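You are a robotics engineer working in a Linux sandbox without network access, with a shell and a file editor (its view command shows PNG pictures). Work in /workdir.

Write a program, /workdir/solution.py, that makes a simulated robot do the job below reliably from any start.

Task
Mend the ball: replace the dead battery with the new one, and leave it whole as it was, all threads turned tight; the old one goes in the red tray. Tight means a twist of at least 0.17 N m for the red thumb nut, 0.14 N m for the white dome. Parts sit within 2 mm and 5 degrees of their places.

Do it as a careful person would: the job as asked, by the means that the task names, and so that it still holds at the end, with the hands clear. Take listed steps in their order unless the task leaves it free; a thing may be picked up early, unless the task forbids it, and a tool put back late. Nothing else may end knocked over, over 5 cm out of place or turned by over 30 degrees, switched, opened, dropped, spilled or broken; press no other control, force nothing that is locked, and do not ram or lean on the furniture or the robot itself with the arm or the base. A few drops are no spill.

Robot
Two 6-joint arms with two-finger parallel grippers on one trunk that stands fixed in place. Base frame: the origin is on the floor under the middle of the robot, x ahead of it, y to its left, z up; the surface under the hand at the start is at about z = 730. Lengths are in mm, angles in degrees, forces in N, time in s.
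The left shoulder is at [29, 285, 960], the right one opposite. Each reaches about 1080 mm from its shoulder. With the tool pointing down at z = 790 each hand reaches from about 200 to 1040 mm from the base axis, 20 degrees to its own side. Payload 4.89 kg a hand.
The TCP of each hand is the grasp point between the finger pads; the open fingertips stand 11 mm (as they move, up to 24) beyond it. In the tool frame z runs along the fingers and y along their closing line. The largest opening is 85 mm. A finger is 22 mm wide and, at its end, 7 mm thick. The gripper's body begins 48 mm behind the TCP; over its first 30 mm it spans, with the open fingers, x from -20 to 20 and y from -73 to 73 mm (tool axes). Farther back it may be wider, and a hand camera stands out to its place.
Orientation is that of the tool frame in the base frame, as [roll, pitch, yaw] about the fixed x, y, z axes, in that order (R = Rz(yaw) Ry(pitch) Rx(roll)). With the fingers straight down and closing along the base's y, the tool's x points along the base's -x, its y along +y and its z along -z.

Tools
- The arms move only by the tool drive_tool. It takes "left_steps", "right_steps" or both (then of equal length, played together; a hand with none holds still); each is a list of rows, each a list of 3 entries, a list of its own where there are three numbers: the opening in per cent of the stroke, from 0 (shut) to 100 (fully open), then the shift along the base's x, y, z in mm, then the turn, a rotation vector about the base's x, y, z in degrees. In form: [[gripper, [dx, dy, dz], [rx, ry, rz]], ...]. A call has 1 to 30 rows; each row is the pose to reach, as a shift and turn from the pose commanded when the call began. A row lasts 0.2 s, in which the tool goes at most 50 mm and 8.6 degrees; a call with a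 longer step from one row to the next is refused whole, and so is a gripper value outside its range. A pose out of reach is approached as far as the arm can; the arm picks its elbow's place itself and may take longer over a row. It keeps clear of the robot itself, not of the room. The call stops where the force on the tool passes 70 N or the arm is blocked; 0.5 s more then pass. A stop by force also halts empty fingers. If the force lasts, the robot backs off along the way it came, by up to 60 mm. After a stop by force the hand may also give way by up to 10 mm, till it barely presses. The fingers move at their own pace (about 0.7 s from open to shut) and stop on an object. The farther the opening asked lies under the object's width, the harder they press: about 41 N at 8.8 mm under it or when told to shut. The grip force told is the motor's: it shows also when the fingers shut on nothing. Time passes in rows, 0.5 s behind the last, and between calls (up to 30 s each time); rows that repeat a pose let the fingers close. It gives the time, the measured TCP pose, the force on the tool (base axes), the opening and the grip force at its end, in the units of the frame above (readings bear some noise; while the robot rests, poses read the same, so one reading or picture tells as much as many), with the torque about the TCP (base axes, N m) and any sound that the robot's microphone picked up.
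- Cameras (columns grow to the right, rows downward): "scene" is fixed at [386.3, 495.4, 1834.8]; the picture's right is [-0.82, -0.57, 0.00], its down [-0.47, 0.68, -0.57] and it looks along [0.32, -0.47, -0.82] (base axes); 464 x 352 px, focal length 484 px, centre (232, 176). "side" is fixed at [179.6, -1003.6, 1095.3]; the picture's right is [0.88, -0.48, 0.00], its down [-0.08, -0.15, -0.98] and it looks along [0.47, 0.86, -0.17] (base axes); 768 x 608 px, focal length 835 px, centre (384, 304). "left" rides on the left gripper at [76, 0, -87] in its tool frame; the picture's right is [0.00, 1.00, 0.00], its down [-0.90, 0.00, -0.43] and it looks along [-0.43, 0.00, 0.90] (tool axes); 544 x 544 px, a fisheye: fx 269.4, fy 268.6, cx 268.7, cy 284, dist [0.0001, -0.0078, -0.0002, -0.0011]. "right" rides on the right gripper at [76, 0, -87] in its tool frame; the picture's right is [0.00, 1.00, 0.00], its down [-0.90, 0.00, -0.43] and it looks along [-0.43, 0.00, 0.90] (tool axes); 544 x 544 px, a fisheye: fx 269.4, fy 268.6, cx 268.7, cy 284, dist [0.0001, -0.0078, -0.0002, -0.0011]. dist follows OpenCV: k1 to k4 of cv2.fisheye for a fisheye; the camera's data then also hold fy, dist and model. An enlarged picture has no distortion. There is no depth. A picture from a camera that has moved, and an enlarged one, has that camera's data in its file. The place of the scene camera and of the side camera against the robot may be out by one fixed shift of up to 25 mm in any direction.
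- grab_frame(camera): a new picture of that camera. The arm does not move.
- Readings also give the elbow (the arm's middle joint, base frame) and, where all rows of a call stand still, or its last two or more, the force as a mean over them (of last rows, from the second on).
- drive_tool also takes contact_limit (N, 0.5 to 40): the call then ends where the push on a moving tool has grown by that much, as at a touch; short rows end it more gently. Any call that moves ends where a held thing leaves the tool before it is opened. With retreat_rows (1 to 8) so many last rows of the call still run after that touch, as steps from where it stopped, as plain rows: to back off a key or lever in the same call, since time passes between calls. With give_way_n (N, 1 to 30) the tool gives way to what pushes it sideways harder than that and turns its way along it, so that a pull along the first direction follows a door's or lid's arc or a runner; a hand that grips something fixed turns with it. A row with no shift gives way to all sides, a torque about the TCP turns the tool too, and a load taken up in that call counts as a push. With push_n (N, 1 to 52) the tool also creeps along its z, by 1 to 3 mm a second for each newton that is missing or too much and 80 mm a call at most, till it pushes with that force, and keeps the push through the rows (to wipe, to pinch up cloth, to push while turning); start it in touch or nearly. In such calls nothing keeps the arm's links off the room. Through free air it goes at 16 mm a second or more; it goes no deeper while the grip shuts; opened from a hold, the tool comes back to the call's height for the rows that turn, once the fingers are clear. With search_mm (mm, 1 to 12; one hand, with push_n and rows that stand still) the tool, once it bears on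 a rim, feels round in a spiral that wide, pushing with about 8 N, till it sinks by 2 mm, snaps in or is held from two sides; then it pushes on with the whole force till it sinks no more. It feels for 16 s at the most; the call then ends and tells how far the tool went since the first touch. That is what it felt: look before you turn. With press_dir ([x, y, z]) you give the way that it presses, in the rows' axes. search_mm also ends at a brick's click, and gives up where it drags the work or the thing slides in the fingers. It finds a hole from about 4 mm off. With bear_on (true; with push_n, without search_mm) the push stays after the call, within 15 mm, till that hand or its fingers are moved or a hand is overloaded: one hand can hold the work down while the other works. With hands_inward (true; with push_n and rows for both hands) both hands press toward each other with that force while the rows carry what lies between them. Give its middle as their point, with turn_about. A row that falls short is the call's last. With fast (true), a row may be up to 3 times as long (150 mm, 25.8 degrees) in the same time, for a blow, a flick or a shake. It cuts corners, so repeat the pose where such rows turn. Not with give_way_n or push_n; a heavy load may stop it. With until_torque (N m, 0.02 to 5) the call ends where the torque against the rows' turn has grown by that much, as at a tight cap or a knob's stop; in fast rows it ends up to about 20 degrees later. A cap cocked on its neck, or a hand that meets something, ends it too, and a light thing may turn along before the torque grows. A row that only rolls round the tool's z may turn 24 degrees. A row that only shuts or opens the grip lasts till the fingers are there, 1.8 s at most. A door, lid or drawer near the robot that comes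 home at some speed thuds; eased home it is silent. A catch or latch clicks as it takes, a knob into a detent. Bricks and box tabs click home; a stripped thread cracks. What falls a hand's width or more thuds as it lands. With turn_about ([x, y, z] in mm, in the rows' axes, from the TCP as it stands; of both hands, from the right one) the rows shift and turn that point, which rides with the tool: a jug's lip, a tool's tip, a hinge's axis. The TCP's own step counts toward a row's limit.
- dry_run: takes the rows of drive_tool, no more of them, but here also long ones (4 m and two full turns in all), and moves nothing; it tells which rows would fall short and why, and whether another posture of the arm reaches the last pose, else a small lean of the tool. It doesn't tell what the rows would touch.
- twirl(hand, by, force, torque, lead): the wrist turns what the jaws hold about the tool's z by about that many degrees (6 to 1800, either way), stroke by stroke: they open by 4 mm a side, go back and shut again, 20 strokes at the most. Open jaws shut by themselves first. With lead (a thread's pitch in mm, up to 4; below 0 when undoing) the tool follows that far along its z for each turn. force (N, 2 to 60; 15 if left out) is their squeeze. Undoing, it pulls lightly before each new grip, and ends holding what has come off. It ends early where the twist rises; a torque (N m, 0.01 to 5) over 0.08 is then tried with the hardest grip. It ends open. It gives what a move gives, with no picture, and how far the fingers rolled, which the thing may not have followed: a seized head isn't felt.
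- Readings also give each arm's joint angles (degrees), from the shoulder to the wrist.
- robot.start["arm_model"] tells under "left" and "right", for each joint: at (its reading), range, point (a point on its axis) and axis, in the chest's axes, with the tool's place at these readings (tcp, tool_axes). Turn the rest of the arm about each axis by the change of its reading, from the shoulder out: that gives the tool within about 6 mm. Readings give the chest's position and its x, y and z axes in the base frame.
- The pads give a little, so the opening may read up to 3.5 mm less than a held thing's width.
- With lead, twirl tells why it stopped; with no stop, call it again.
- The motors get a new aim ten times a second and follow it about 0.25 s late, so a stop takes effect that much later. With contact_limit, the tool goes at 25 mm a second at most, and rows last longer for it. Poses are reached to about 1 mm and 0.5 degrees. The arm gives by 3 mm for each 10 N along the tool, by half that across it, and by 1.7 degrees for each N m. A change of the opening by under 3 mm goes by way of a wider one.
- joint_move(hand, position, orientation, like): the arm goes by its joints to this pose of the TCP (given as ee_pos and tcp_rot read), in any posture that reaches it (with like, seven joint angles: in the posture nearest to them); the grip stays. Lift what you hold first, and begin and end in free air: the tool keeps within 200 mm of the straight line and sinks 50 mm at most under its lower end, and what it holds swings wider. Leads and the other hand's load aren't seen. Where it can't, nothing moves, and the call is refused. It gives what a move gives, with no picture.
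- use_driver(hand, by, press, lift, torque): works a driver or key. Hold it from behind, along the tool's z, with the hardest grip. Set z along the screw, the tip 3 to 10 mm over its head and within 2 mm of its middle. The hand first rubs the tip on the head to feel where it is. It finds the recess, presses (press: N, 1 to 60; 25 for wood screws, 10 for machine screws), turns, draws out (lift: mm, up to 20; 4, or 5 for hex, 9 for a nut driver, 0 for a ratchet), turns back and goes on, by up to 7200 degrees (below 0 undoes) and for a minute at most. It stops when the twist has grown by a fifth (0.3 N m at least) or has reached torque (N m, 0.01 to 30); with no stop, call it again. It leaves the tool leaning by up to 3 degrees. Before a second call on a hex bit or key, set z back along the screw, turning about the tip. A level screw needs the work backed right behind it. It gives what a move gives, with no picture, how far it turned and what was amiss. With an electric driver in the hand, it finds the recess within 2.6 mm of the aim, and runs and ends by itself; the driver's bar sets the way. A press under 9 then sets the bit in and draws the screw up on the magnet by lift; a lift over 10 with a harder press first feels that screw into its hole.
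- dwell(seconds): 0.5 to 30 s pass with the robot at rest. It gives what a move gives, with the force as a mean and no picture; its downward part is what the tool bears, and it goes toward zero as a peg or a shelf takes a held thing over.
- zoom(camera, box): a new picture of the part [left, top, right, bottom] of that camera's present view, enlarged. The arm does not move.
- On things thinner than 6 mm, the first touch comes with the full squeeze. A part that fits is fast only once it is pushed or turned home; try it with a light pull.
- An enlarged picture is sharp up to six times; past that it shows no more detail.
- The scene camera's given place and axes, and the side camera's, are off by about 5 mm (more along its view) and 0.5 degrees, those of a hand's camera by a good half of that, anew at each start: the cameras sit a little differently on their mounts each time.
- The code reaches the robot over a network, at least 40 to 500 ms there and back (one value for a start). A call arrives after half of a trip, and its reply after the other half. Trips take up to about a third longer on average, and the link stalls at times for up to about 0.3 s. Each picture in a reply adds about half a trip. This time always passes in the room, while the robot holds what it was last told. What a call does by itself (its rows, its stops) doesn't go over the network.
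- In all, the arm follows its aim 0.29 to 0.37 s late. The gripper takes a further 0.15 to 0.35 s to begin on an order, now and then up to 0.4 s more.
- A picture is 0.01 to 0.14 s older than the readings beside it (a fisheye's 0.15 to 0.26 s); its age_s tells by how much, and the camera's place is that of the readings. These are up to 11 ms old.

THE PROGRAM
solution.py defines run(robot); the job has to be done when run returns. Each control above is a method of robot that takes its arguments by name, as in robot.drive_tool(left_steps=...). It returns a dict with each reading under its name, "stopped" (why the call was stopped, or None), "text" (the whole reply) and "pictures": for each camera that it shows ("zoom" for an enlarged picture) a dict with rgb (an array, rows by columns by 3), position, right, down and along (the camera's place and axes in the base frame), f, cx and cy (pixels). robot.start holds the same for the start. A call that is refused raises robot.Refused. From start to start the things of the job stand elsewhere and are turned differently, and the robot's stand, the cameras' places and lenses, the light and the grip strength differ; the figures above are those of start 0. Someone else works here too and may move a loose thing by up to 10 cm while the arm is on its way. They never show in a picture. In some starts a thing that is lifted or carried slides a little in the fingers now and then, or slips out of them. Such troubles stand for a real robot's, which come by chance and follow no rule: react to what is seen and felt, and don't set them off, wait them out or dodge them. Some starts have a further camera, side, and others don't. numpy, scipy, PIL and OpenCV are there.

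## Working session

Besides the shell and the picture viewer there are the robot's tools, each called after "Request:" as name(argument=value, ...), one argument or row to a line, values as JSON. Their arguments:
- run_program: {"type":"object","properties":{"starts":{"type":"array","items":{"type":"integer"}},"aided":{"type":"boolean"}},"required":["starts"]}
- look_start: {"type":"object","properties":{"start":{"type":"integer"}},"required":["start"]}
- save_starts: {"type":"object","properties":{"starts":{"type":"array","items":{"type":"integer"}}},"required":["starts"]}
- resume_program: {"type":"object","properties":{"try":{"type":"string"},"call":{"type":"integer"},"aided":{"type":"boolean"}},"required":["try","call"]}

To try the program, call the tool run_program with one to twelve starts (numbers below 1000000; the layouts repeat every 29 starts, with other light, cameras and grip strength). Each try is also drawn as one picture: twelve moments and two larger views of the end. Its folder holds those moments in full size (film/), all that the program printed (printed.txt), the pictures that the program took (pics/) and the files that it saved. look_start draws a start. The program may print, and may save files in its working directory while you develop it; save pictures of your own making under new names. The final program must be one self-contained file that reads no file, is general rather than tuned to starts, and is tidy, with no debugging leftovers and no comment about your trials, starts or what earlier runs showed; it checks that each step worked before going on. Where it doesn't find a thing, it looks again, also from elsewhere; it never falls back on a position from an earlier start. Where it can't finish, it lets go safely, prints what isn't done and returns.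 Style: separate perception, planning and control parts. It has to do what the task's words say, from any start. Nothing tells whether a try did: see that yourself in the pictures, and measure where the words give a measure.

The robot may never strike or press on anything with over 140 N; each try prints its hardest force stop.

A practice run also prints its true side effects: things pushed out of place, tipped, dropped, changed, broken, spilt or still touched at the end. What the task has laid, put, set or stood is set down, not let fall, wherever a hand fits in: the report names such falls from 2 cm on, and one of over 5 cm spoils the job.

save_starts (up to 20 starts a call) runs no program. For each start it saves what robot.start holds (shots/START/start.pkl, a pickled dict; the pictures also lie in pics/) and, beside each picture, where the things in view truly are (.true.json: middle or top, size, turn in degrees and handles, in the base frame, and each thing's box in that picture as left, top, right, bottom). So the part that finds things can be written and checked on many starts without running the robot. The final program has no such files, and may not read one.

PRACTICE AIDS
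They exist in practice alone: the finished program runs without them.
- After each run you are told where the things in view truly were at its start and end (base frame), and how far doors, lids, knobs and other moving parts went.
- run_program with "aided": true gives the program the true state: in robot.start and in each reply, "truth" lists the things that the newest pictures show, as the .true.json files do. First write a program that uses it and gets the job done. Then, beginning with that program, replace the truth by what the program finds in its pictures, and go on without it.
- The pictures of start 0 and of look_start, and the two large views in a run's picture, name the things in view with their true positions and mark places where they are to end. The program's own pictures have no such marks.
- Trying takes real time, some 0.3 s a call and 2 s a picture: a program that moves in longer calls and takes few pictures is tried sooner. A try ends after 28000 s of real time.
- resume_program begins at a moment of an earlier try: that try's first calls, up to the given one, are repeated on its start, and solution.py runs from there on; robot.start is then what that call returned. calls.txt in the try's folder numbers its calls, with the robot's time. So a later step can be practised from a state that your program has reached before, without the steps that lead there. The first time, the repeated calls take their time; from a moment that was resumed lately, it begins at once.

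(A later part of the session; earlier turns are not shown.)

```bash
cd /workdir; ls; cat dev/build.sh; wc -l src/*.py dev/harness.py
```

```text
__pycache__
dev
pics
runs
shots
solution.py
src
start0
#!/bin/sh
# build.sh [dev [extra files]]: solution.py from src/*.py, with the logging harness if dev
cd /workdir; cat src/*.py > solution.py
if [ "$1" = dev ]; then shift; cat dev/harness.py "$@" >> solution.py; fi
python -m py_compile solution.py && wc -l solution.py
   89 src/a_geometry.py
  164 src/b_things.py
  312 src/c_perception.py
  258 src/d_planning.py
  511 src/e_control.py
   84 dev/harness.py
 1418 total
```

```bash
cd /workdir; cat src/a_geometry.py src/b_things.py
```

```text
"""Mends the ball: takes off dome, nut and deck, swaps the battery and puts everything back tight.

The file has five parts: geometry, what is known of the things, perception, planning and control.
Lengths are in mm, angles in degrees. A pose or place is a 4 x 4 matrix.
"""
import itertools
from collections import namedtuple
from dataclasses import dataclass, replace

import cv2
import numpy as np
from scipy import ndimage
from scipy.optimize import least_squares
from scipy.spatial.transform import Rotation


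# ====================================================================================== geometry

LEVEL = np.eye(3)
UP = np.array([0.0, 0.0, 1.0])


def pose(position=(0, 0, 0), rotation=LEVEL):
    matrix = np.eye(4)
    matrix[:3, :3], matrix[:3, 3] = rotation, position
    return matrix


def turn(axes, angles):
    return Rotation.from_euler(axes, angles, degrees=True).as_matrix()


def apply(frame, points):
    return np.asarray(points, float) @ frame[:3, :3].T + frame[:3, 3]


def nudged(frame, change, axes=LEVEL):
    """The pose shifted along and turned about the given axes by six numbers."""
    twist = Rotation.from_rotvec(axes @ change[3:], degrees=True).as_matrix()
    return pose(frame[:3, 3] + axes @ change[:3], twist @ frame[:3, :3])


def raised(frame, height):
    return pose(UP * height) @ frame


def middle(frame):
    return frame[:3, 3]


def wrap(angle):
    return (angle + 180) % 360 - 180


def yaw_of(frame):
    return np.degrees(np.arctan2(frame[1, 0], frame[0, 0]))


def tilt_of(frame):
    return np.degrees(np.arccos(np.clip(frame[2, 2], -1, 1)))


def gap(a, b):
    """The level distance between points."""
    return np.linalg.norm(np.asarray(a)[..., :2] - np.asarray(b)[..., :2], axis=-1)


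def ring(radius, z, count=48):
    angle = np.arange(count) * 2 * np.pi / count
    return np.c_[radius * np.cos(angle), radius * np.sin(angle), np.full(count, float(z))]


def lattice(xs, ys, zs):
    return np.array(list(itertools.product(xs, ys, zs)), float)


def rounded_box(size, radius):
    bulge = lattice(*[(0, 1, 2)] * 3)[1:]
    bulge *= radius / np.linalg.norm(bulge, axis=1, keepdims=True)
    return (lattice(*[(-1, 1)] * 3)[:, None] * (np.array(size) / 2 - radius + bulge)).reshape(-1, 3)


def rounded_plate(size, radius, z):
    return (lattice((-1, 1), (-1, 1), (0,))[:, None] * np.r_[np.array(size) / 2 - radius, 0]
            + ring(radius, z, 16)).reshape(-1, 3)


def ramp(value, low, high):
    return np.clip((value - low) / (high - low), 0, 1)


# ==================================================================================== the things
# A look gives each pixel of a picture a number that is high on the thing and low around it.

TABLE_Z = 730
TABLE_TINT = (-0.18, 0.14)


def greenness(picture):
    return np.minimum(-picture.red - 1.1 * picture.blue, -1.5 * picture.red)


def redness(picture):
    return picture.red - 1.8 * np.abs(picture.blue)


def green(picture):
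    return ramp(greenness(picture), 0.1, 0.55)


def not_green(picture):
    return 1 - ramp(greenness(picture), 0.3, 0.9)


def red(picture):
    return ramp(redness(picture), 0.05, 0.5)


def deep_red(picture):
    return 1.5 * ramp(redness(picture), 0.3, 1.1)


def not_red(picture):
    return 1.5 - deep_red(picture)


def purple(picture):
    return ramp(np.minimum(picture.red + 0.9 * picture.blue, 1.5 * picture.blue), 0.1, 0.55)


def not_purple(picture):
    return 1 - purple(picture)


def blue(picture):
    return ramp(np.minimum(-picture.red, picture.blue), 0.2, 0.44)


def not_blue(picture):
    return 1 - blue(picture)


def gold(picture):
    return 2 * (picture.red - picture.blue)


def paper(picture):
    return 2 * picture.red


def dark(picture):
    return -2 * np.log(picture.light + 40)


def white(picture):
    warmth = np.clip(picture.red - picture.blue, -0.4, 0.2)
    return 2.5 * warmth + 0.6 * np.log(picture.light) - 3 * np.maximum(picture.red - 0.2, 0)


def table_top(picture):
    off_red, off_blue = picture.red - TABLE_TINT[0], picture.blue - TABLE_TINT[1]
    tinted = (np.abs(off_blue - off_red - 0.03) < 0.13) & (np.abs(off_blue + off_red) < 0.12) & (picture.light > 45)
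    return tinted | (picture.glare & (picture.blue - picture.red > 0.07))


Outline = namedtuple('Outline', 'corners look face', defaults=[0])     # a convex shape; face 1: on top, -1: below
Mark = namedtuple('Mark', 'points plain_points normal look')            # a patch on a face, and one beside it


@dataclass(frozen=True, eq=False)
class Thing:
    """A thing's make-up, in its own frame: the origin in its middle, z up."""
    name: str
    solid: np.ndarray               # corners of the room that it takes up
    outlines: tuple                 # the first is that of its coloured bulk
    is_round: bool = False
    attitudes: tuple = (LEVEL,)     # the ways it can lie that have different outlines
    twins: tuple = (LEVEL,)         # turns that keep its outlines, told apart by its marks
    marks: tuple = ()
    seat: tuple = (0, 0, 0)         # its middle in the ball's frame, whose origin is on the table
    entry: float = 0                # how far over its seat it is clear of what guides it
    sunk: float = 0                 # how much of its height its seat hides
    grip_width: float = 0           # 0: its own width
    grip_depth: float = 0           # how far the fingertips go below its top
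    grip_slack: float = 0           # how much wider the fingers open for it
    lean_shows: float = 1           # how well one picture shows its lean, from 0 to 1
    pitch: float = 0                # of its thread
    travel: float = 0               # of its thread
    tight: float = 0                # the twist asked for, N m

    @property
    def radius(self):
        return np.linalg.norm(self.solid[:, :2], axis=1).max()

    @property
    def bulk(self):
        """Points all through the box round the thing."""
        return lattice(*np.linspace(self.solid.min(axis=0), self.solid.max(axis=0), 7).T)


def battery(name, colour, not_colour, sticker, **rest):
    outlines = (Outline(rounded_box((63, 15.9, 28.1), 3.5), colour),
                Outline(rounded_plate(sticker, 0.1, 14), not_colour, 1),
                Outline(rounded_plate((40.4, 7.2), 0.1, -14), not_colour, -1))
    return Thing(name, lattice((-31.5, 31.5), (-8, 8), (-14, 14)), outlines, attitudes=(LEVEL, turn('x', 90)),
                 seat=(0, -28, 75), entry=16, sunk=7.5, grip_depth=11.5, grip_slack=10, **rest)


KNOB_OUTLINE = Outline(np.r_[ring(15.6, 37), ring(15.6, 21.4)], dark)
SHELL = np.concatenate([ring(60 * np.cos(angle), 60 * np.sin(angle) - 36.3, 72)
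                        for angle in np.radians(np.arange(0, 76, 5))])
DECK_PLATE = np.clip(ring(44.1, -6.6, 24), (-99, -38.2, -99), (99, 38.2, 99))
BIG_BOARD = Mark(lattice((-18, -17, 17, 18), range(20, 31, 2), (-5,)),
                 lattice((-18, -17, 17, 18), range(-30, -19, 2), (-6.6,)), UP, not_blue)
CONTACT_PADS = Mark(lattice((-18, -16, -14, 14, 16, 18), (-2, 0, 2), (-14,)),
                    lattice(range(-8, 9, 2), (-2, 0, 2), (-14,)), -UP, gold)
SIDE_LABEL = Mark(lattice(range(10, 25, 2), (-8,), range(-2, 9, 2)),
                  lattice(range(-10, 5, 2), (-8,), range(-2, 9, 2)), (0, -1, 0), paper)

KNOB = Thing('knob', KNOB_OUTLINE.corners, (KNOB_OUTLINE,), is_round=True)
DOME = Thing('white dome', np.r_[ring(60.5, -37), ring(16, 37)], (KNOB_OUTLINE, Outline(SHELL, white)),
             is_round=True, seat=(0, 0, 106), entry=14, grip_width=32, grip_depth=13.5, grip_slack=18,
             pitch=3, travel=3, tight=0.14)
NUT = Thing('red thumb nut', np.r_[ring(12.5, 6), ring(12.5, -2), ring(6.5, -6)],
            (Outline(np.r_[ring(12.25, 6.1), ring(12.25, -2)], red),
             Outline(ring(12.2, 6.1), deep_red, 1), Outline(ring(3.35, 6.1), not_red, 1),
             Outline(ring(12.2, -2), deep_red, -1), Outline(ring(3.35, -6), not_red, -1)),
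            is_round=True, attitudes=tuple(turn('x', angle) for angle in (0, 90, 180, 270)), seat=(0, 0, 112),
            entry=14, grip_width=25, grip_depth=9.5, grip_slack=16, lean_shows=0.1, pitch=1, travel=6, tight=0.17)
DECK = Thing('deck', np.r_[DECK_PLATE - 1.4 * UP, ring(9, 8)],
             (Outline(DECK_PLATE, blue), *(Outline(ring(2.2, -6.6) + (x, 0, 0), not_blue) for x in (-35, 35))),
             twins=(LEVEL, turn('z', 180)), marks=(BIG_BOARD,),
             seat=(0, 0, 98), entry=29, grip_width=18, grip_depth=11.5, grip_slack=16)
DEAD_BATTERY = battery('dead battery', purple, not_purple, (39.6, 9.6))
NEW_BATTERY = battery('new battery', green, not_green, (40.4, 7.2), marks=(CONTACT_PADS, SIDE_LABEL),
                      twins=(LEVEL, turn('z', 180), turn('x', 180), turn('y', 180)))
TRAY = Thing('red tray', lattice((-60, 60), (-42.5, 42.5), (-14, 14)),
             (Outline(np.r_[rounded_plate((120, 85), 10, 13.5), rounded_plate((112, 77), 8, -13)], red),))

BALL_STEPS = ((100, 8), (63, 74), (47, 102), (15, 118))     # radius and height of the open ball on its plate
BOWL_RADIUS = 60
TRAY_FLOOR = 4


def fingertip(opening):
    """How far the fingertips stand beyond the grasp point."""
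    return np.interp(opening, (17, 34, 60, 85), (24.2, 23.0, 18.9, 10.9))


def finger_span(opening, back):
    """How far the outside of a finger is from the tool's axis, so far behind the fingertip."""
    flare = np.interp(back, (0, 8, 25, 45, 70), (8, 13, 19, 39, 60))
    return np.minimum(opening / 2 + flare, 74)
```

```bash
cd /workdir; cat src/c_perception.py
```

```text
# ==================================================================================== perception

Match = namedtuple('Match', 'place quality mount_change')

RESTING = np.array([5, 5, 0.3, 0.05, 0.05, 10])         # how far a pose may be from its guess, by axis
UPRIGHT = np.array([5, 5, 5, 0.5, 0.5, 10])
ANYHOW = np.array([8, 8, 8, 12, 12, 15])
IN_HAND = np.array([1, 0.7, 4, 0.7, 4, 4])
MOUNT = np.array([3, 3, 3, 0.3, 0.3, 0.3])


class View:
    """The geometry of a hand camera's picture."""

    def __init__(self, data, tool, mount, opening):
        self.tool, self.camera, self.opening = tool, tool @ mount, opening
        self.size = np.array(data['rgb'].shape[1::-1])
        self.focal = np.array([data['f'], data.get('fy', data['f'])])
        self.centre = np.array([data['cx'], data['cy']])
        self.lens = [*data['dist'][::-1], 1] if data.get('model') == 'fisheye' else None

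    def project(self, points, mount_change=None):
        camera = self.camera if mount_change is None else nudged(self.camera, mount_change, self.camera[:3, :3])
        local = (np.asarray(points, float) - middle(camera)) @ camera[:3, :3]
        if self.lens is None:
            return self.centre + self.focal * local[..., :2] / local[..., 2:]
        aside = np.linalg.norm(local[..., :2], axis=-1, keepdims=True) + 1e-9
        angle = np.arctan2(aside, local[..., 2:])
        return self.centre + self.focal * local[..., :2] / aside * angle * np.polyval(self.lens, angle ** 2)

    def rays(self, pixels):
        flat = (np.asarray(pixels, float) - self.centre) / self.focal
        aside = np.linalg.norm(flat, axis=-1, keepdims=True) + 1e-9
        angle = np.arctan(aside) if self.lens is None else aside / np.polyval(self.lens, aside ** 2)
        return np.concatenate([flat / aside * np.sin(angle), np.cos(angle)], axis=-1) @ self.camera[:3, :3].T

    def on_level(self, pixels, z):
        rays, eye = self.rays(pixels), middle(self.camera)
        return eye + rays * (z - eye[2]) / np.minimum(rays[..., 2:], -1e-3)

    def scale(self, point):
        """Pixels to the mm at a point."""
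        offset = point - middle(self.camera)
        return self.focal[0] / (offset @ self.camera[:3, 2] if self.lens is None else np.linalg.norm(offset))

    def facing(self, point, normal):
        """How squarely a surface at a point faces the camera, from 1 to -1."""
        sight = middle(self.camera) - point
        return normal @ sight / np.linalg.norm(sight)

    def shows(self, pixels, margin=1.5):
        """Which pixels lie in the picture and aren't covered by the gripper."""
        shown = ((pixels > 3) & (pixels < self.size - 4)).all(axis=-1)
        if self.lens is not None:
            shown &= np.linalg.norm((pixels - self.centre) / self.focal, axis=-1) < 1.05
        rays = self.rays(pixels) @ self.tool[:3, :3]
        eye = apply(np.linalg.inv(self.tool), middle(self.camera))
        for x in (12, 4, -4, -12):
            crossing = eye + rays * (x - eye[0]) / np.minimum(rays[..., :1], -1e-3)
            aside, back = np.abs(crossing[..., 1]), fingertip(self.opening) - crossing[..., 2]
            shown &= ((back < -margin) | (aside > finger_span(self.opening, back) + 1 + margin)
                      | ((aside < self.opening / 2 - margin) & (back < 55)))
        return shown


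class Picture(View):
    """A hand camera's picture: each pixel's lightness, and its red and blue against its green."""

    def __init__(self, data, tool, mount, opening, cast):
        super().__init__(data, tool, mount, opening)
        rgb = cv2.GaussianBlur(data['rgb'].astype(np.float32), (0, 0), 0.8) + 6
        self.light, self.glare = rgb.mean(axis=2), rgb[..., 2] > 254
        self.red = np.log(rgb[..., 0] / rgb[..., 1]) - cast[0]
        self.blue = np.log(rgb[..., 2] / rgb[..., 1]) - cast[1]


def sample(image, pixels):
    return ndimage.map_coordinates(image.astype(np.float32), [pixels[..., 1], pixels[..., 0]],
                                   order=1, mode='nearest')


def colour_cast(picture):
    """How far the camera's colours are off, judged by the pale blue table in a picture with none taken out."""
    pixels = picture.project(lattice(range(600, 900, 10), range(-300, 300, 10), (TABLE_Z,)))
    pixels = pixels[picture.shows(pixels, 6)]
    tints = np.c_[sample(picture.red, pixels), sample(picture.blue, pixels)]
    bluish = tints[(tints[:, 1] - tints[:, 0] > 0.05) & (sample(picture.light, pixels) > 70)]
    return np.median(bluish, axis=0) - TABLE_TINT if len(bluish) > 50 else np.zeros(2)


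def outline(picture, corners, place):
    """Points on a convex shape's outline in a picture, in the shape's frame, and the outline's normals."""
    flat = picture.project(apply(place, corners))
    order = cv2.convexHull(flat.astype(np.float32), returnPoints=False)[:, 0]
    order = np.r_[order, order[0]]
    sides = np.diff(flat[order], axis=0)
    lengths = np.linalg.norm(sides, axis=1)
    run = np.r_[0, np.cumsum(lengths)]
    count = int(np.clip(run[-1] / picture.scale(middle(place)), 20, 120))
    stations = (np.arange(count) + 0.5) / count * run[-1]
    side = np.searchsorted(run, stations) - 1
    share = ((stations - run[side]) / lengths[side])[:, None]
    points = corners[order[side]] * (1 - share) + corners[order[side + 1]] * share
    return points, np.c_[sides[side, 1], -sides[side, 0]] / lengths[side, None]


def edges(picture, image, corners, place, reach, mount_change):
    """Looks across a shape's outline, within reach, for where the image drops.

    Gives the outline's points, normals that turn pixels into mm, the pixels found and which are clear edges.
    """
    points, normals = outline(picture, corners, place)
    pixels, scale = picture.project(apply(place, points), mount_change), picture.scale(middle(place))
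    step = max(0.1, 0.3 / scale)
    offsets = np.arange(-reach - 6 * step, reach + 6.5 * step, step)
    profiles = sample(image, pixels[:, None] + normals[:, None] * offsets[:, None] * scale)
    drops = np.lib.stride_tricks.sliding_window_view(profiles, 13, axis=1) @ np.sign(np.arange(6, -7, -1)) / 6
    offsets = offsets[6:-6]
    best = np.argmax(drops * np.exp(-0.5 * (offsets / reach) ** 2), axis=1)[:, None]
    around = np.clip(best + np.arange(-3, 4), 0, len(offsets) - 1)
    strength = np.take_along_axis(drops, best, axis=1)
    weights = np.maximum(np.take_along_axis(drops, around, axis=1) - 0.6 * strength, 1e-9)
    found = pixels + normals * scale * np.average(offsets[around], axis=1, weights=weights)[:, None]
    shown = picture.shows(pixels) & picture.shows(found)
    return points[shown], normals[shown] / scale, found[shown], strength[shown, 0] > 0.15


def fit(thing, pictures, guess, spread, axes=LEVEL, reaches=(7, 4, 2, 1.2), calibrate=False):
    """Moves a guessed place, and if asked the camera's mount, till the thing's outlines lie on the edges seen.

    The quality is the share of the visible outlines that ends on an edge.
    """
    spread = np.r_[spread, MOUNT] if calibrate else spread
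    change = np.zeros(len(spread))
    layers = [(picture, look(picture), corners) for picture in pictures for corners, look, face in thing.outlines
              if not face or picture.facing(middle(guess), face * guess[:3, 2]) > 0.25]

    def unpack(change):
        return nudged(guess, change[:6], axes), change[6:] if calibrate else None

    def misses(change):
        place, mount_change = unpack(change)
        return np.concatenate([
            np.where(clear, ((picture.project(apply(place, points), mount_change) - found) * normals).sum(1), 9)
            for picture, points, normals, found, clear in pairs])

    def residuals(change):
        miss, soft = misses(change), reach / 4
        return np.r_[np.sign(miss) * soft * np.sqrt(np.log1p((miss / soft) ** 2)) / 0.6, change / spread]

    for reach in reaches:
        place, mount_change = unpack(change)
        pairs = [(picture, *edges(picture, image, corners, place, reach, mount_change))
                 for picture, image, corners in layers]
        change = least_squares(residuals, change, method='lm', max_nfev=150).x
    on_edge = np.abs(misses(change)) < reaches[-1] / 2
    place, mount_change = unpack(change)
    return Match(place, on_edge.sum() / max(len(on_edge), 30), mount_change)


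def hull(pixels):
    return cv2.convexHull(np.asarray(pixels, np.float32))


def centroid(shape):
    moments = cv2.moments(shape)
    return np.array([moments['m10'], moments['m01']]) / moments['m00']


def patches(picture, thing, z):
    """The hulls of the patches that have the thing's colour; pieces that lie close at height z count as one."""
    mask = (thing.outlines[0].look(picture) > 0.5).astype(np.uint8)
    mask = cv2.morphologyEx(mask, cv2.MORPH_OPEN, np.ones((2, 2) if picture.lens else (5, 5), np.uint8))
    contours, _ = cv2.findContours(mask, cv2.RETR_EXTERNAL, cv2.CHAIN_APPROX_SIMPLE)
    pieces = sorted(((cv2.contourArea(contour), contour) for contour in contours), key=lambda pair: -pair[0])
    pieces = [(area, contour, picture.on_level(centroid(contour), z)) for area, contour in pieces if area > 30]
    while pieces:
        largest, _, centre = pieces[0]
        joins = [area > 0.15 * largest and gap(spot, centre) < 1.5 * thing.radius for area, _, spot in pieces]
        yield hull(np.concatenate([piece[1] for piece in itertools.compress(pieces, joins)]))
        pieces = [piece for piece, joined in zip(pieces, joins) if not joined]


def guesses(thing, centre, sights):
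    """For each attitude, (overlap, place) of the turn at which the thing best covers the (picture, patch) pairs."""
    corners = thing.outlines[0].corners

    def overlap(place):
        shares = []
        for picture, patch in sights:
            shape = hull(picture.project(apply(place, corners)))
            common, _ = cv2.intersectConvexConvex(shape, patch)
            shares.append(common / (cv2.contourArea(shape) + cv2.contourArea(patch) - common))
        return np.mean(shares)

    for attitude in thing.attitudes:
        yaws = (0,) if thing.is_round and abs(attitude[2, 2]) > 0.9 else range(0, 180, 10)
        turns = [turn('z', yaw) @ attitude for yaw in yaws]
        places = [pose(centre - rotation @ corners.mean(axis=0), rotation) for rotation in turns]
        yield max(((overlap(place), place) for place in places), key=lambda pair: pair[0])


def sightings(thing, picture, ball):
    """Rough places of what could be the thing in a wide picture, on the table or in the ball, the likeliest first."""
    on_table, seated = ball[2, 3] - thing.solid[:, 2].min(), ball[2, 3] + thing.seat[2]
    if thing is DOME:
        found = [spot_dome([picture], level) for level in (on_table, seated)]
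        return [place for place, in_ball in zip(found, (False, True))
                if place is not None and in_ball == (gap(middle(place), middle(ball)) < BOWL_RADIUS)]
    rise, found = thing.outlines[0].corners[:, 2].mean(), []
    for patch in patches(picture, thing, on_table):
        centre = picture.on_level(centroid(patch), seated + rise)
        if thing is TRAY or gap(centre, middle(ball)) > BOWL_RADIUS:
            centre = picture.on_level(centroid(patch), on_table + rise)
        if gap(centre, middle(picture.camera)) < 600:
            found.append(max(guesses(thing, centre, [(picture, patch)]), key=lambda pair: pair[0]))
    return [place for overlap, place in sorted(found, key=lambda pair: -pair[0]) if overlap > 0.4]


def spot_dome(pictures, z):
    """Where all pictures show a black knob on a white dome whose middle is at this height, or None."""
    spots = lattice(range(450, 1050, 4), range(-450, 450, 4), (z,))
    knob = np.r_[ring(7, 37, 4), ring(0, 33, 1)]
    shell = np.r_[ring(35, 12.5, 6), ring(50, -3, 6)]
    contrast = np.full(len(spots), np.inf)
    for picture in pictures:
        on_knob, on_shell = (picture.project(spots[:, None] + points) for points in (knob, shell))
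        pale = np.where(np.abs(picture.blue - picture.red + 0.1) < 0.3, picture.light, 1)
        ratio = np.percentile(sample(pale, on_shell), 30, axis=1) / sample(picture.light, on_knob).max(axis=1)
        contrast = np.minimum(contrast, ratio * picture.shows(on_knob[:, -1], 4))
    best = np.argmax(contrast)
    if contrast[best] < 1.6:
        return None
    peak = (gap(spots, spots[best]) < 20) & (contrast > 0.7 * contrast[best])
    return pose(spots[peak].mean(axis=0))


def triangulate(sights):
    """The point that the middles of (picture, patch) pairs have in common."""
    across = [np.eye(3) - np.outer(ray, ray) for ray in (picture.rays(centroid(patch)) for picture, patch in sights)]
    return np.linalg.solve(sum(across), sum(a @ middle(picture.camera) for a, (picture, _) in zip(across, sights)))


def level_frame(thing, place):
    """The frame made of the thing's own axes whose z is nearest to up, with x along the pads that would hold it."""
    x, y, z = place[:3, :3].T
    if thing.is_round and abs(z[2]) < 0.7:
        x, z = z, UP - z * z[2]
    elif thing is DECK:
        x = y
    elif abs(y[2]) > abs(z[2]):
        z = y
    z = z * np.sign(z[2]) / np.linalg.norm(z)
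    return pose(middle(place), np.c_[x, np.cross(z, x), z])


def levelled(thing, place):
    """The place with the thing's lean taken out."""
    correction, _ = Rotation.align_vectors([UP], [level_frame(thing, place)[:3, 2]])
    return pose(middle(place), correction.as_matrix() @ place[:3, :3])


def foot(thing, place):
    return apply(place, thing.solid)[:, 2].min()


def resting_on(thing, place, z):
    return raised(place, z - foot(thing, place))


def refined(thing, pictures, match, table_z):
    """The match made exact where the thing proves to stand level, or level on the table."""
    if tilt_of(level_frame(thing, match.place)) > 7:
        return match
    level = levelled(thing, match.place)
    standing = resting_on(thing, level, table_z)
    guess, spread = (standing, RESTING) if abs(standing[2, 3] - level[2, 3]) < 2.5 else (level, UPRIGHT)
    exact = fit(thing, pictures, guess, spread, reaches=(2, 1.2))
    return exact if exact.quality > match.quality - 0.08 else match


def right_way_round(thing, pictures, place):
    """Of the places with the same outline, the one at which the thing's marks are where the pictures show them."""
    def evidence(candidate):
        total = 0
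        for picture, mark in itertools.product(pictures, thing.marks):
            points, plain_points = apply(candidate, mark.points), apply(candidate, mark.plain_points)
            facing = picture.facing(points.mean(axis=0), candidate[:3, :3] @ mark.normal)
            marked, plain = (sample(mark.look(picture), picture.project(patch)).mean()
                             for patch in (points, plain_points))
            total += max(facing - 0.1, 0) * (min(marked - plain, 1) - 0.35)
        return total

    return max((place @ pose(rotation=twin) for twin in thing.twins), key=evidence)


def measure(thing, pictures, rough, table_z):
    """The best match of the thing, however it lies near its rough place, in close pictures from two sides."""
    starts = [rough]
    if thing is not DOME:
        sights = []
        for picture in pictures:
            centre, scale = picture.project(middle(rough)), picture.scale(middle(rough))
            sights += [(picture, patch) for patch in patches(picture, thing, rough[2, 3])
                       if gap(centroid(patch), centre) < 30 * scale][:1]
        if len(sights) == len(pictures):
            starts += [place for _, place in guesses(thing, triangulate(sights), sights)]
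    matches = [refined(thing, pictures, fit(thing, pictures, start, ANYHOW), table_z) for start in starts]
    best = max(matches, key=lambda match: match.quality - 0.05 * max(table_z - foot(thing, match.place), 0))
    return best._replace(place=right_way_round(thing, pictures, best.place))
```

```bash
cd /workdir; cat src/d_planning.py
```

```text
# ====================================================================================== planning
# A stance is a pose of the tool as six numbers: x, y, z, and roll, pitch and heading away from fingers-down.

DOWN = np.diag([-1.0, 1.0, -1.0])
WIDE_OPEN = 85
CAMERA = np.array([76, 0, -87])
ROW_TURN = 8
CELL_SIZE = 4
ALL_ROUND = range(0, 360, 15)

Roll = namedtuple('Roll', 'before after width')


def tool_at(stance):
    return pose(stance[:3], turn('xyz', stance[3:]) @ DOWN)


def hand_body(opening):
    """Points all over the fingers, palm, camera and wrist, in the tool's frame."""
    fingers = [(x, side * y, fingertip(opening) - back)
               for x, side, back in lattice((-11, 0, 11), (-1, 1), (0, 8, 16, 25, 35, 45, 57, 70))
               for y in (opening / 2, finger_span(opening, back))]
    return np.r_[fingers, lattice((-20, 20), (-20, 0, 20), (-48,)), CAMERA + lattice(*[(-22, 0, 22)] * 3),
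                 ring(42, -90, 12), ring(45, -145, 12), lattice((-50, 50), range(-150, 151, 50), (-200, -290))]


def grasps(thing, place):
    """The width at which the thing is held, and the tool's poses that take it from above."""
    frame = level_frame(thing, place)
    corners = apply(np.linalg.inv(frame) @ place, thing.solid)
    width = thing.grip_width or np.ptp(corners[:, 1])
    on_edge = thing.is_round and abs(place[2, 2]) < 0.7
    tips = -5 if on_edge else max(corners[:, 2].max() - thing.grip_depth, corners[:, 2].min() + 2.5)
    turns = ALL_ROUND if thing.is_round and not on_edge else (0, 180)
    return width, [frame @ pose(UP * (tips + fingertip(width)), turn('z', angle) @ DOWN) for angle in turns]


def quarter_rolls(thing, place):
    """The ways to roll a fallen thing a quarter turn toward upright: the tool's poses before and after, the width.

    The tool leans far over where the thing lies low, and a little the other way where it stands high.
    """
    place = levelled(thing, place)
    corners, (along, _, top) = apply(place, thing.solid), place[:3, :3].T
    floor = corners[:, 2].min()
    turns = ALL_ROUND if thing.is_round else (0, 180)
    for axis in [np.cross(top, UP)] if top[2] > -0.7 else [turn('z', angle) @ along for angle in turns]:
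        roll = Rotation.from_rotvec(90 * axis, degrees=True).as_matrix()
        after = resting_on(thing, pose(middle(place), roll @ place[:3, :3]), floor)
        pitches, side = ((60, -30), 90) if after[2, 3] > place[2, 3] else ((-30, 60), -90)
        offsets = 11 * np.abs(np.sin(np.radians(pitches))) + 1.5 + floor - (place[2, 3], after[2, 3])
        tips, width = middle(place) + offsets @ (UP, roll.T @ UP), np.ptp(corners @ axis)
        rotation = turn('yz', (pitches[0], np.degrees(np.arctan2(axis[1], axis[0])) + side)) @ DOWN
        tool = pose(tips - rotation[:, 2] * fingertip(width), rotation)
        yield Roll(tool, after @ np.linalg.inv(place) @ tool, width)


def spun(place, angles):
    """The place turned about the vertical through its middle by each of the angles."""
    return [pose(middle(place), turn('z', angle) @ place[:3, :3]) for angle in angles]


class Arm:
    """Where an arm can take its hand."""

    def __init__(self, start, side):
        self.hub = np.add(start['chest position'], start['arm_model'][side]['point'][0])
        self.sense = np.sign(self.hub[1])
        self.rest = np.array([self.hub[0] + 450, self.hub[1], TABLE_Z + 290, 0, 0, 0])

    def slack(self, points):
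        """How far inside the reach, with the fingers down, points lie."""
        stretch = np.sqrt(815 ** 2 - (points[..., 2] - self.hub[2] + 242) ** 2) + 100
        return np.hypot(stretch, 134) - 2 - gap(points, self.hub)

    def within_reach(self, stance):
        outward = (stance[:2] - self.hub[:2]) / gap(stance, self.hub)
        return np.r_[stance[:2] + outward * min(self.slack(stance), 0), stance[2:]]

    def bearing(self, point):
        """The heading at which the wrist is in the middle of its range."""
        offset = point[:2] - self.hub[:2]
        return np.degrees(np.arctan2(offset[1], offset[0]) + self.sense * np.arcsin(134 / gap(point, self.hub)))

    def stance(self, tool):
        roll, pitch, heading = Rotation.from_matrix(tool[:3, :3] @ DOWN).as_euler('xyz', degrees=True)
        bearing = self.bearing(middle(tool))
        return np.r_[middle(tool), roll, pitch, bearing + wrap(heading - bearing)]

    def swing(self, tool):
        return self.stance(tool)[5] - self.bearing(middle(tool))

    def rows(self, stances, step):
        """The stances after the first, with as many between them as keep each step short."""
        rows = []
        for start, end in itertools.pairwise(stances):
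            count = int(max(np.linalg.norm((end - start)[:3]) / step, np.abs(end - start)[3:].sum() / ROW_TURN)) + 1
            rows += [self.within_reach(stance) for stance in np.linspace(start, end, count + 1)[1:]]
        return rows


class Scene:
    """What is known of the table and the things on it, and the ways and places for a hand that follow from it."""

    def __init__(self, ball):
        self.ball = ball
        self.places = {}
        xs, ys = np.arange(350, 1150, CELL_SIZE), np.arange(-600, 600, CELL_SIZE)
        self.spots = lattice(xs, ys, (0,)).reshape(len(xs), len(ys), 3)
        self.bare = np.zeros((len(xs), len(ys)), bool)      # where the table was empty when last seen
        self.ground = self.bare.copy()                      # where the table is known to be
        self.surroundings = np.zeros(self.bare.shape)       # the height to keep over all else

    @property
    def table_z(self):
        return self.ball[2, 3]

    def seat(self, thing):
        return self.ball @ pose(thing.seat)

    def off_axis(self, place):
        return gap(middle(place), middle(self.ball))

    def visible(self, thing, place):
        """The thing without the part that its seat hides, if it is in its seat."""
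        if not thing.sunk or np.linalg.norm(middle(place) - middle(self.seat(thing))) > 6:
            return thing
        bulk, *others = thing.outlines
        corners = np.maximum(bulk.corners, bulk.corners.min(axis=0) + thing.sunk * UP)
        return replace(thing, outlines=(bulk._replace(corners=corners), *others))

    def at(self, grid, points):
        cells = np.rint((points[..., :2] - self.spots[0, 0, :2]) / CELL_SIZE).astype(int)
        cells = np.clip(cells, 0, np.array(grid.shape) - 1)
        return grid[cells[..., 0], cells[..., 1]]

    def footprint(self, corners):
        mask = np.zeros(self.bare.shape, np.uint8)
        cells = (corners[:, 1::-1] - self.spots[0, 0, 1::-1]) / CELL_SIZE
        return cv2.fillConvexPoly(mask, np.rint(hull(cells)).astype(np.int32), 1).astype(bool)

    def relief(self, without=None):
        """The height over the table of the ball and the known things, cell by cell."""
        distance = gap(self.spots, middle(self.ball))
        layers = [(distance < radius) * height for radius, height in BALL_STEPS]
        for thing, place in self.places.items():
            if thing is not without:
                corners = apply(place, thing.solid)
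                layers.append(self.footprint(corners) * (corners[:, 2].max() - self.table_z))
        return ndimage.grey_dilation(np.max(layers, axis=0), 3)

    def obstacles(self, without=None):
        return np.maximum(self.relief(without), self.surroundings)

    def headroom(self):
        """The heights for an empty hand to pass over: the obstacles, and the dome wherever it might be."""
        in_ball = gap(self.spots, middle(self.ball)) < BOWL_RADIUS
        return np.maximum(self.obstacles(), DOME.solid[:, 2].max() * 2 + in_ball * (DOME.seat[2] - 37))

    def depths(self, heights, points):
        """How deep points lie in a relief."""
        return self.table_z + self.at(heights, points) - points[..., 2]

    def note(self, picture):
        """Takes in where a wide picture shows the bare table."""
        spots, eye, relief = self.spots + UP * self.table_z, middle(picture.camera), self.relief()
        pixels = picture.project(spots)
        seen = picture.shows(pixels, 5) & (gap(spots, eye) < 3 * (eye[2] - self.table_z))
        for height in range(6, min(int(eye[2] - self.table_z), 150), 9):
            seen &= self.depths(relief, spots + (eye - spots) * height / (eye[2] - self.table_z)) < 0
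        bare = ndimage.binary_opening(sample(table_top(picture), pixels) > 0.5, iterations=2)
        self.bare[seen] = ndimage.binary_closing(bare, iterations=1)[seen]
        parts, _ = ndimage.label(self.ground | self.bare | (relief > 0))
        self.ground = ndimage.binary_fill_holes(parts == self.at(parts, middle(self.ball)))
        in_front = np.cumsum(self.ground, axis=0) == 0
        steep = np.minimum(3 * CELL_SIZE * ndimage.distance_transform_edt(~self.ground), 200)
        self.surroundings = np.where(in_front & self.ground.any(axis=0), 0, steep)

    def is_near(self, place):
        """Whether a place is over the job's own table."""
        return self.at(ndimage.binary_dilation(self.ground, iterations=5), middle(place))

    def touching(self, tool, opening, heights):
        return np.maximum(self.depths(heights, apply(tool, hand_body(opening))), 0).sum()

    def effort(self, arm, tool, opening, heights):
        """How ill a pose suits the hand: most by what it would touch, a little by how far it turns the wrist."""
        swing = abs(arm.swing(tool))
        return self.touching(tool, opening, heights + 2) + swing / 10 + 1e4 * (swing > 168)

    def roll_effort(self, arm, roll, heights):
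        """Zero for a roll that touches nothing, lies well within reach and leans across the arm."""
        return (self.touching(roll.before, roll.width + 20, heights) + self.touching(roll.after, roll.width + 20, heights)
                + max(abs(abs(arm.swing(roll.before)) - 90) - 20, 0) + max(90 - arm.slack(middle(roll.before)), 0))

    def route(self, start, goal, body, margin, heights, step):
        """Stances that take a body up, over all that stands on its way, by a margin, and down to the goal."""
        count = int(max(gap(start, goal) / step, np.abs(goal - start)[3:].sum() / ROW_TURN)) + 1
        line = np.linspace(start, goal, 3 * count + 1)
        lifts = [margin + self.depths(heights, apply(tool_at(stance), body)).max() for stance in line]
        floor = ndimage.maximum_filter1d(line[:, 2] + np.maximum(lifts, 0), 7)
        line[:, 2] = np.minimum(np.maximum.accumulate(floor), np.maximum.accumulate(floor[::-1])[::-1])
        return [*line[::3], goal]

    def over(self, arm, target, heading, back, height):
        """The stance so far back from and over a target, or as much higher as is clear."""
        stance = arm.within_reach(np.r_[target + turn('z', heading) @ (-back, 0, height), 0, 0, heading])
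        body = apply(tool_at(stance), hand_body(WIDE_OPEN))
        stance[2] += max(self.depths(self.headroom(), body).max() + 18, 0)
        return arm.within_reach(stance)

    def views(self, arm, thing, place):
        """Two stances, a quarter turn apart, from which the hand's camera has a clear view of a thing."""
        heights, bearing = self.obstacles(without=thing), arm.bearing(middle(place))
        top = np.r_[place[:2, 3], apply(place, thing.solid)[:, 2].max()]
        swings = np.arange(-165, 166, 30)
        stances = [self.over(arm, top, bearing + swing, 25, 55) for swing in swings]
        costs = np.abs(swings) / 10.0
        for index, stance in enumerate(stances):
            sight = np.linspace(middle(place), apply(tool_at(stance), CAMERA), 25)
            costs[index] += stance[2] + gap(stance, top) + np.maximum(self.depths(heights, sight), 0).sum()
        first = np.argmin(costs[:-3] + costs[3:])
        return sorted([stances[first], stances[first + 3]], key=lambda stance: -abs(stance[5] - bearing))

    def roominess(self, thing, arms):
        """A score for each cell as a place for the thing: free all round, near the ball, far from the table's edge."""
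        free = self.bare & self.ground & (self.relief(without=thing) <= 0)
        room = CELL_SIZE * ndimage.distance_transform_edt(free) - thing.radius
        inland = CELL_SIZE * np.cumsum(self.ground, axis=0) - thing.radius
        slack = np.min([arm.slack(self.spots + UP * (self.table_z + 130)) for arm in arms], axis=0)
        score = (np.minimum(room, 35) + 0.2 * np.minimum(inland, 100) - 0.08 * gap(self.spots, middle(self.ball))
                 + np.minimum(slack - 20, 0))
        return np.where((room > 6) & (slack > 0), score, -np.inf)

    def lying_at(self, thing, place, spot):
        return resting_on(thing, pose(spot, levelled(thing, place)[:3, :3]), self.table_z)

    def parking(self, thing, place, arms):
        """The best places, turned every way, where the arms can put a thing down lying as it does; maybe none."""
        scores = self.roominess(thing, arms)
        best = np.unravel_index(np.argmax(scores), scores.shape)
        return spun(self.lying_at(thing, place, self.spots[best]), ALL_ROUND) if np.isfinite(scores[best]) else []

    def rolling_places(self, thing, place, arm):
        """The places where the arm has the most room to roll the thing, lying as it does; maybe none."""
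        scores = self.roominess(thing, [arm])[::4, ::4]
        heights = ndimage.grey_dilation(self.obstacles(without=thing), 5)
        model = self.lying_at(thing, place, middle(place))
        roll, options = next(quarter_rolls(thing, model)), []
        for spot, score in zip(self.spots[::4, ::4][np.isfinite(scores)], scores[np.isfinite(scores)]):
            angles = arm.bearing(spot) + np.array([90, -90]) - arm.stance(roll.before)[5]
            for option in spun(self.lying_at(thing, place, spot), angles):
                move = option @ np.linalg.inv(model)
                effort = self.roll_effort(arm, Roll(move @ roll.before, move @ roll.after, roll.width), heights)
                options.append((effort - 0.1 * score, option))
        return [option for _, option in sorted(options, key=lambda pair: pair[0])[:1]]
```

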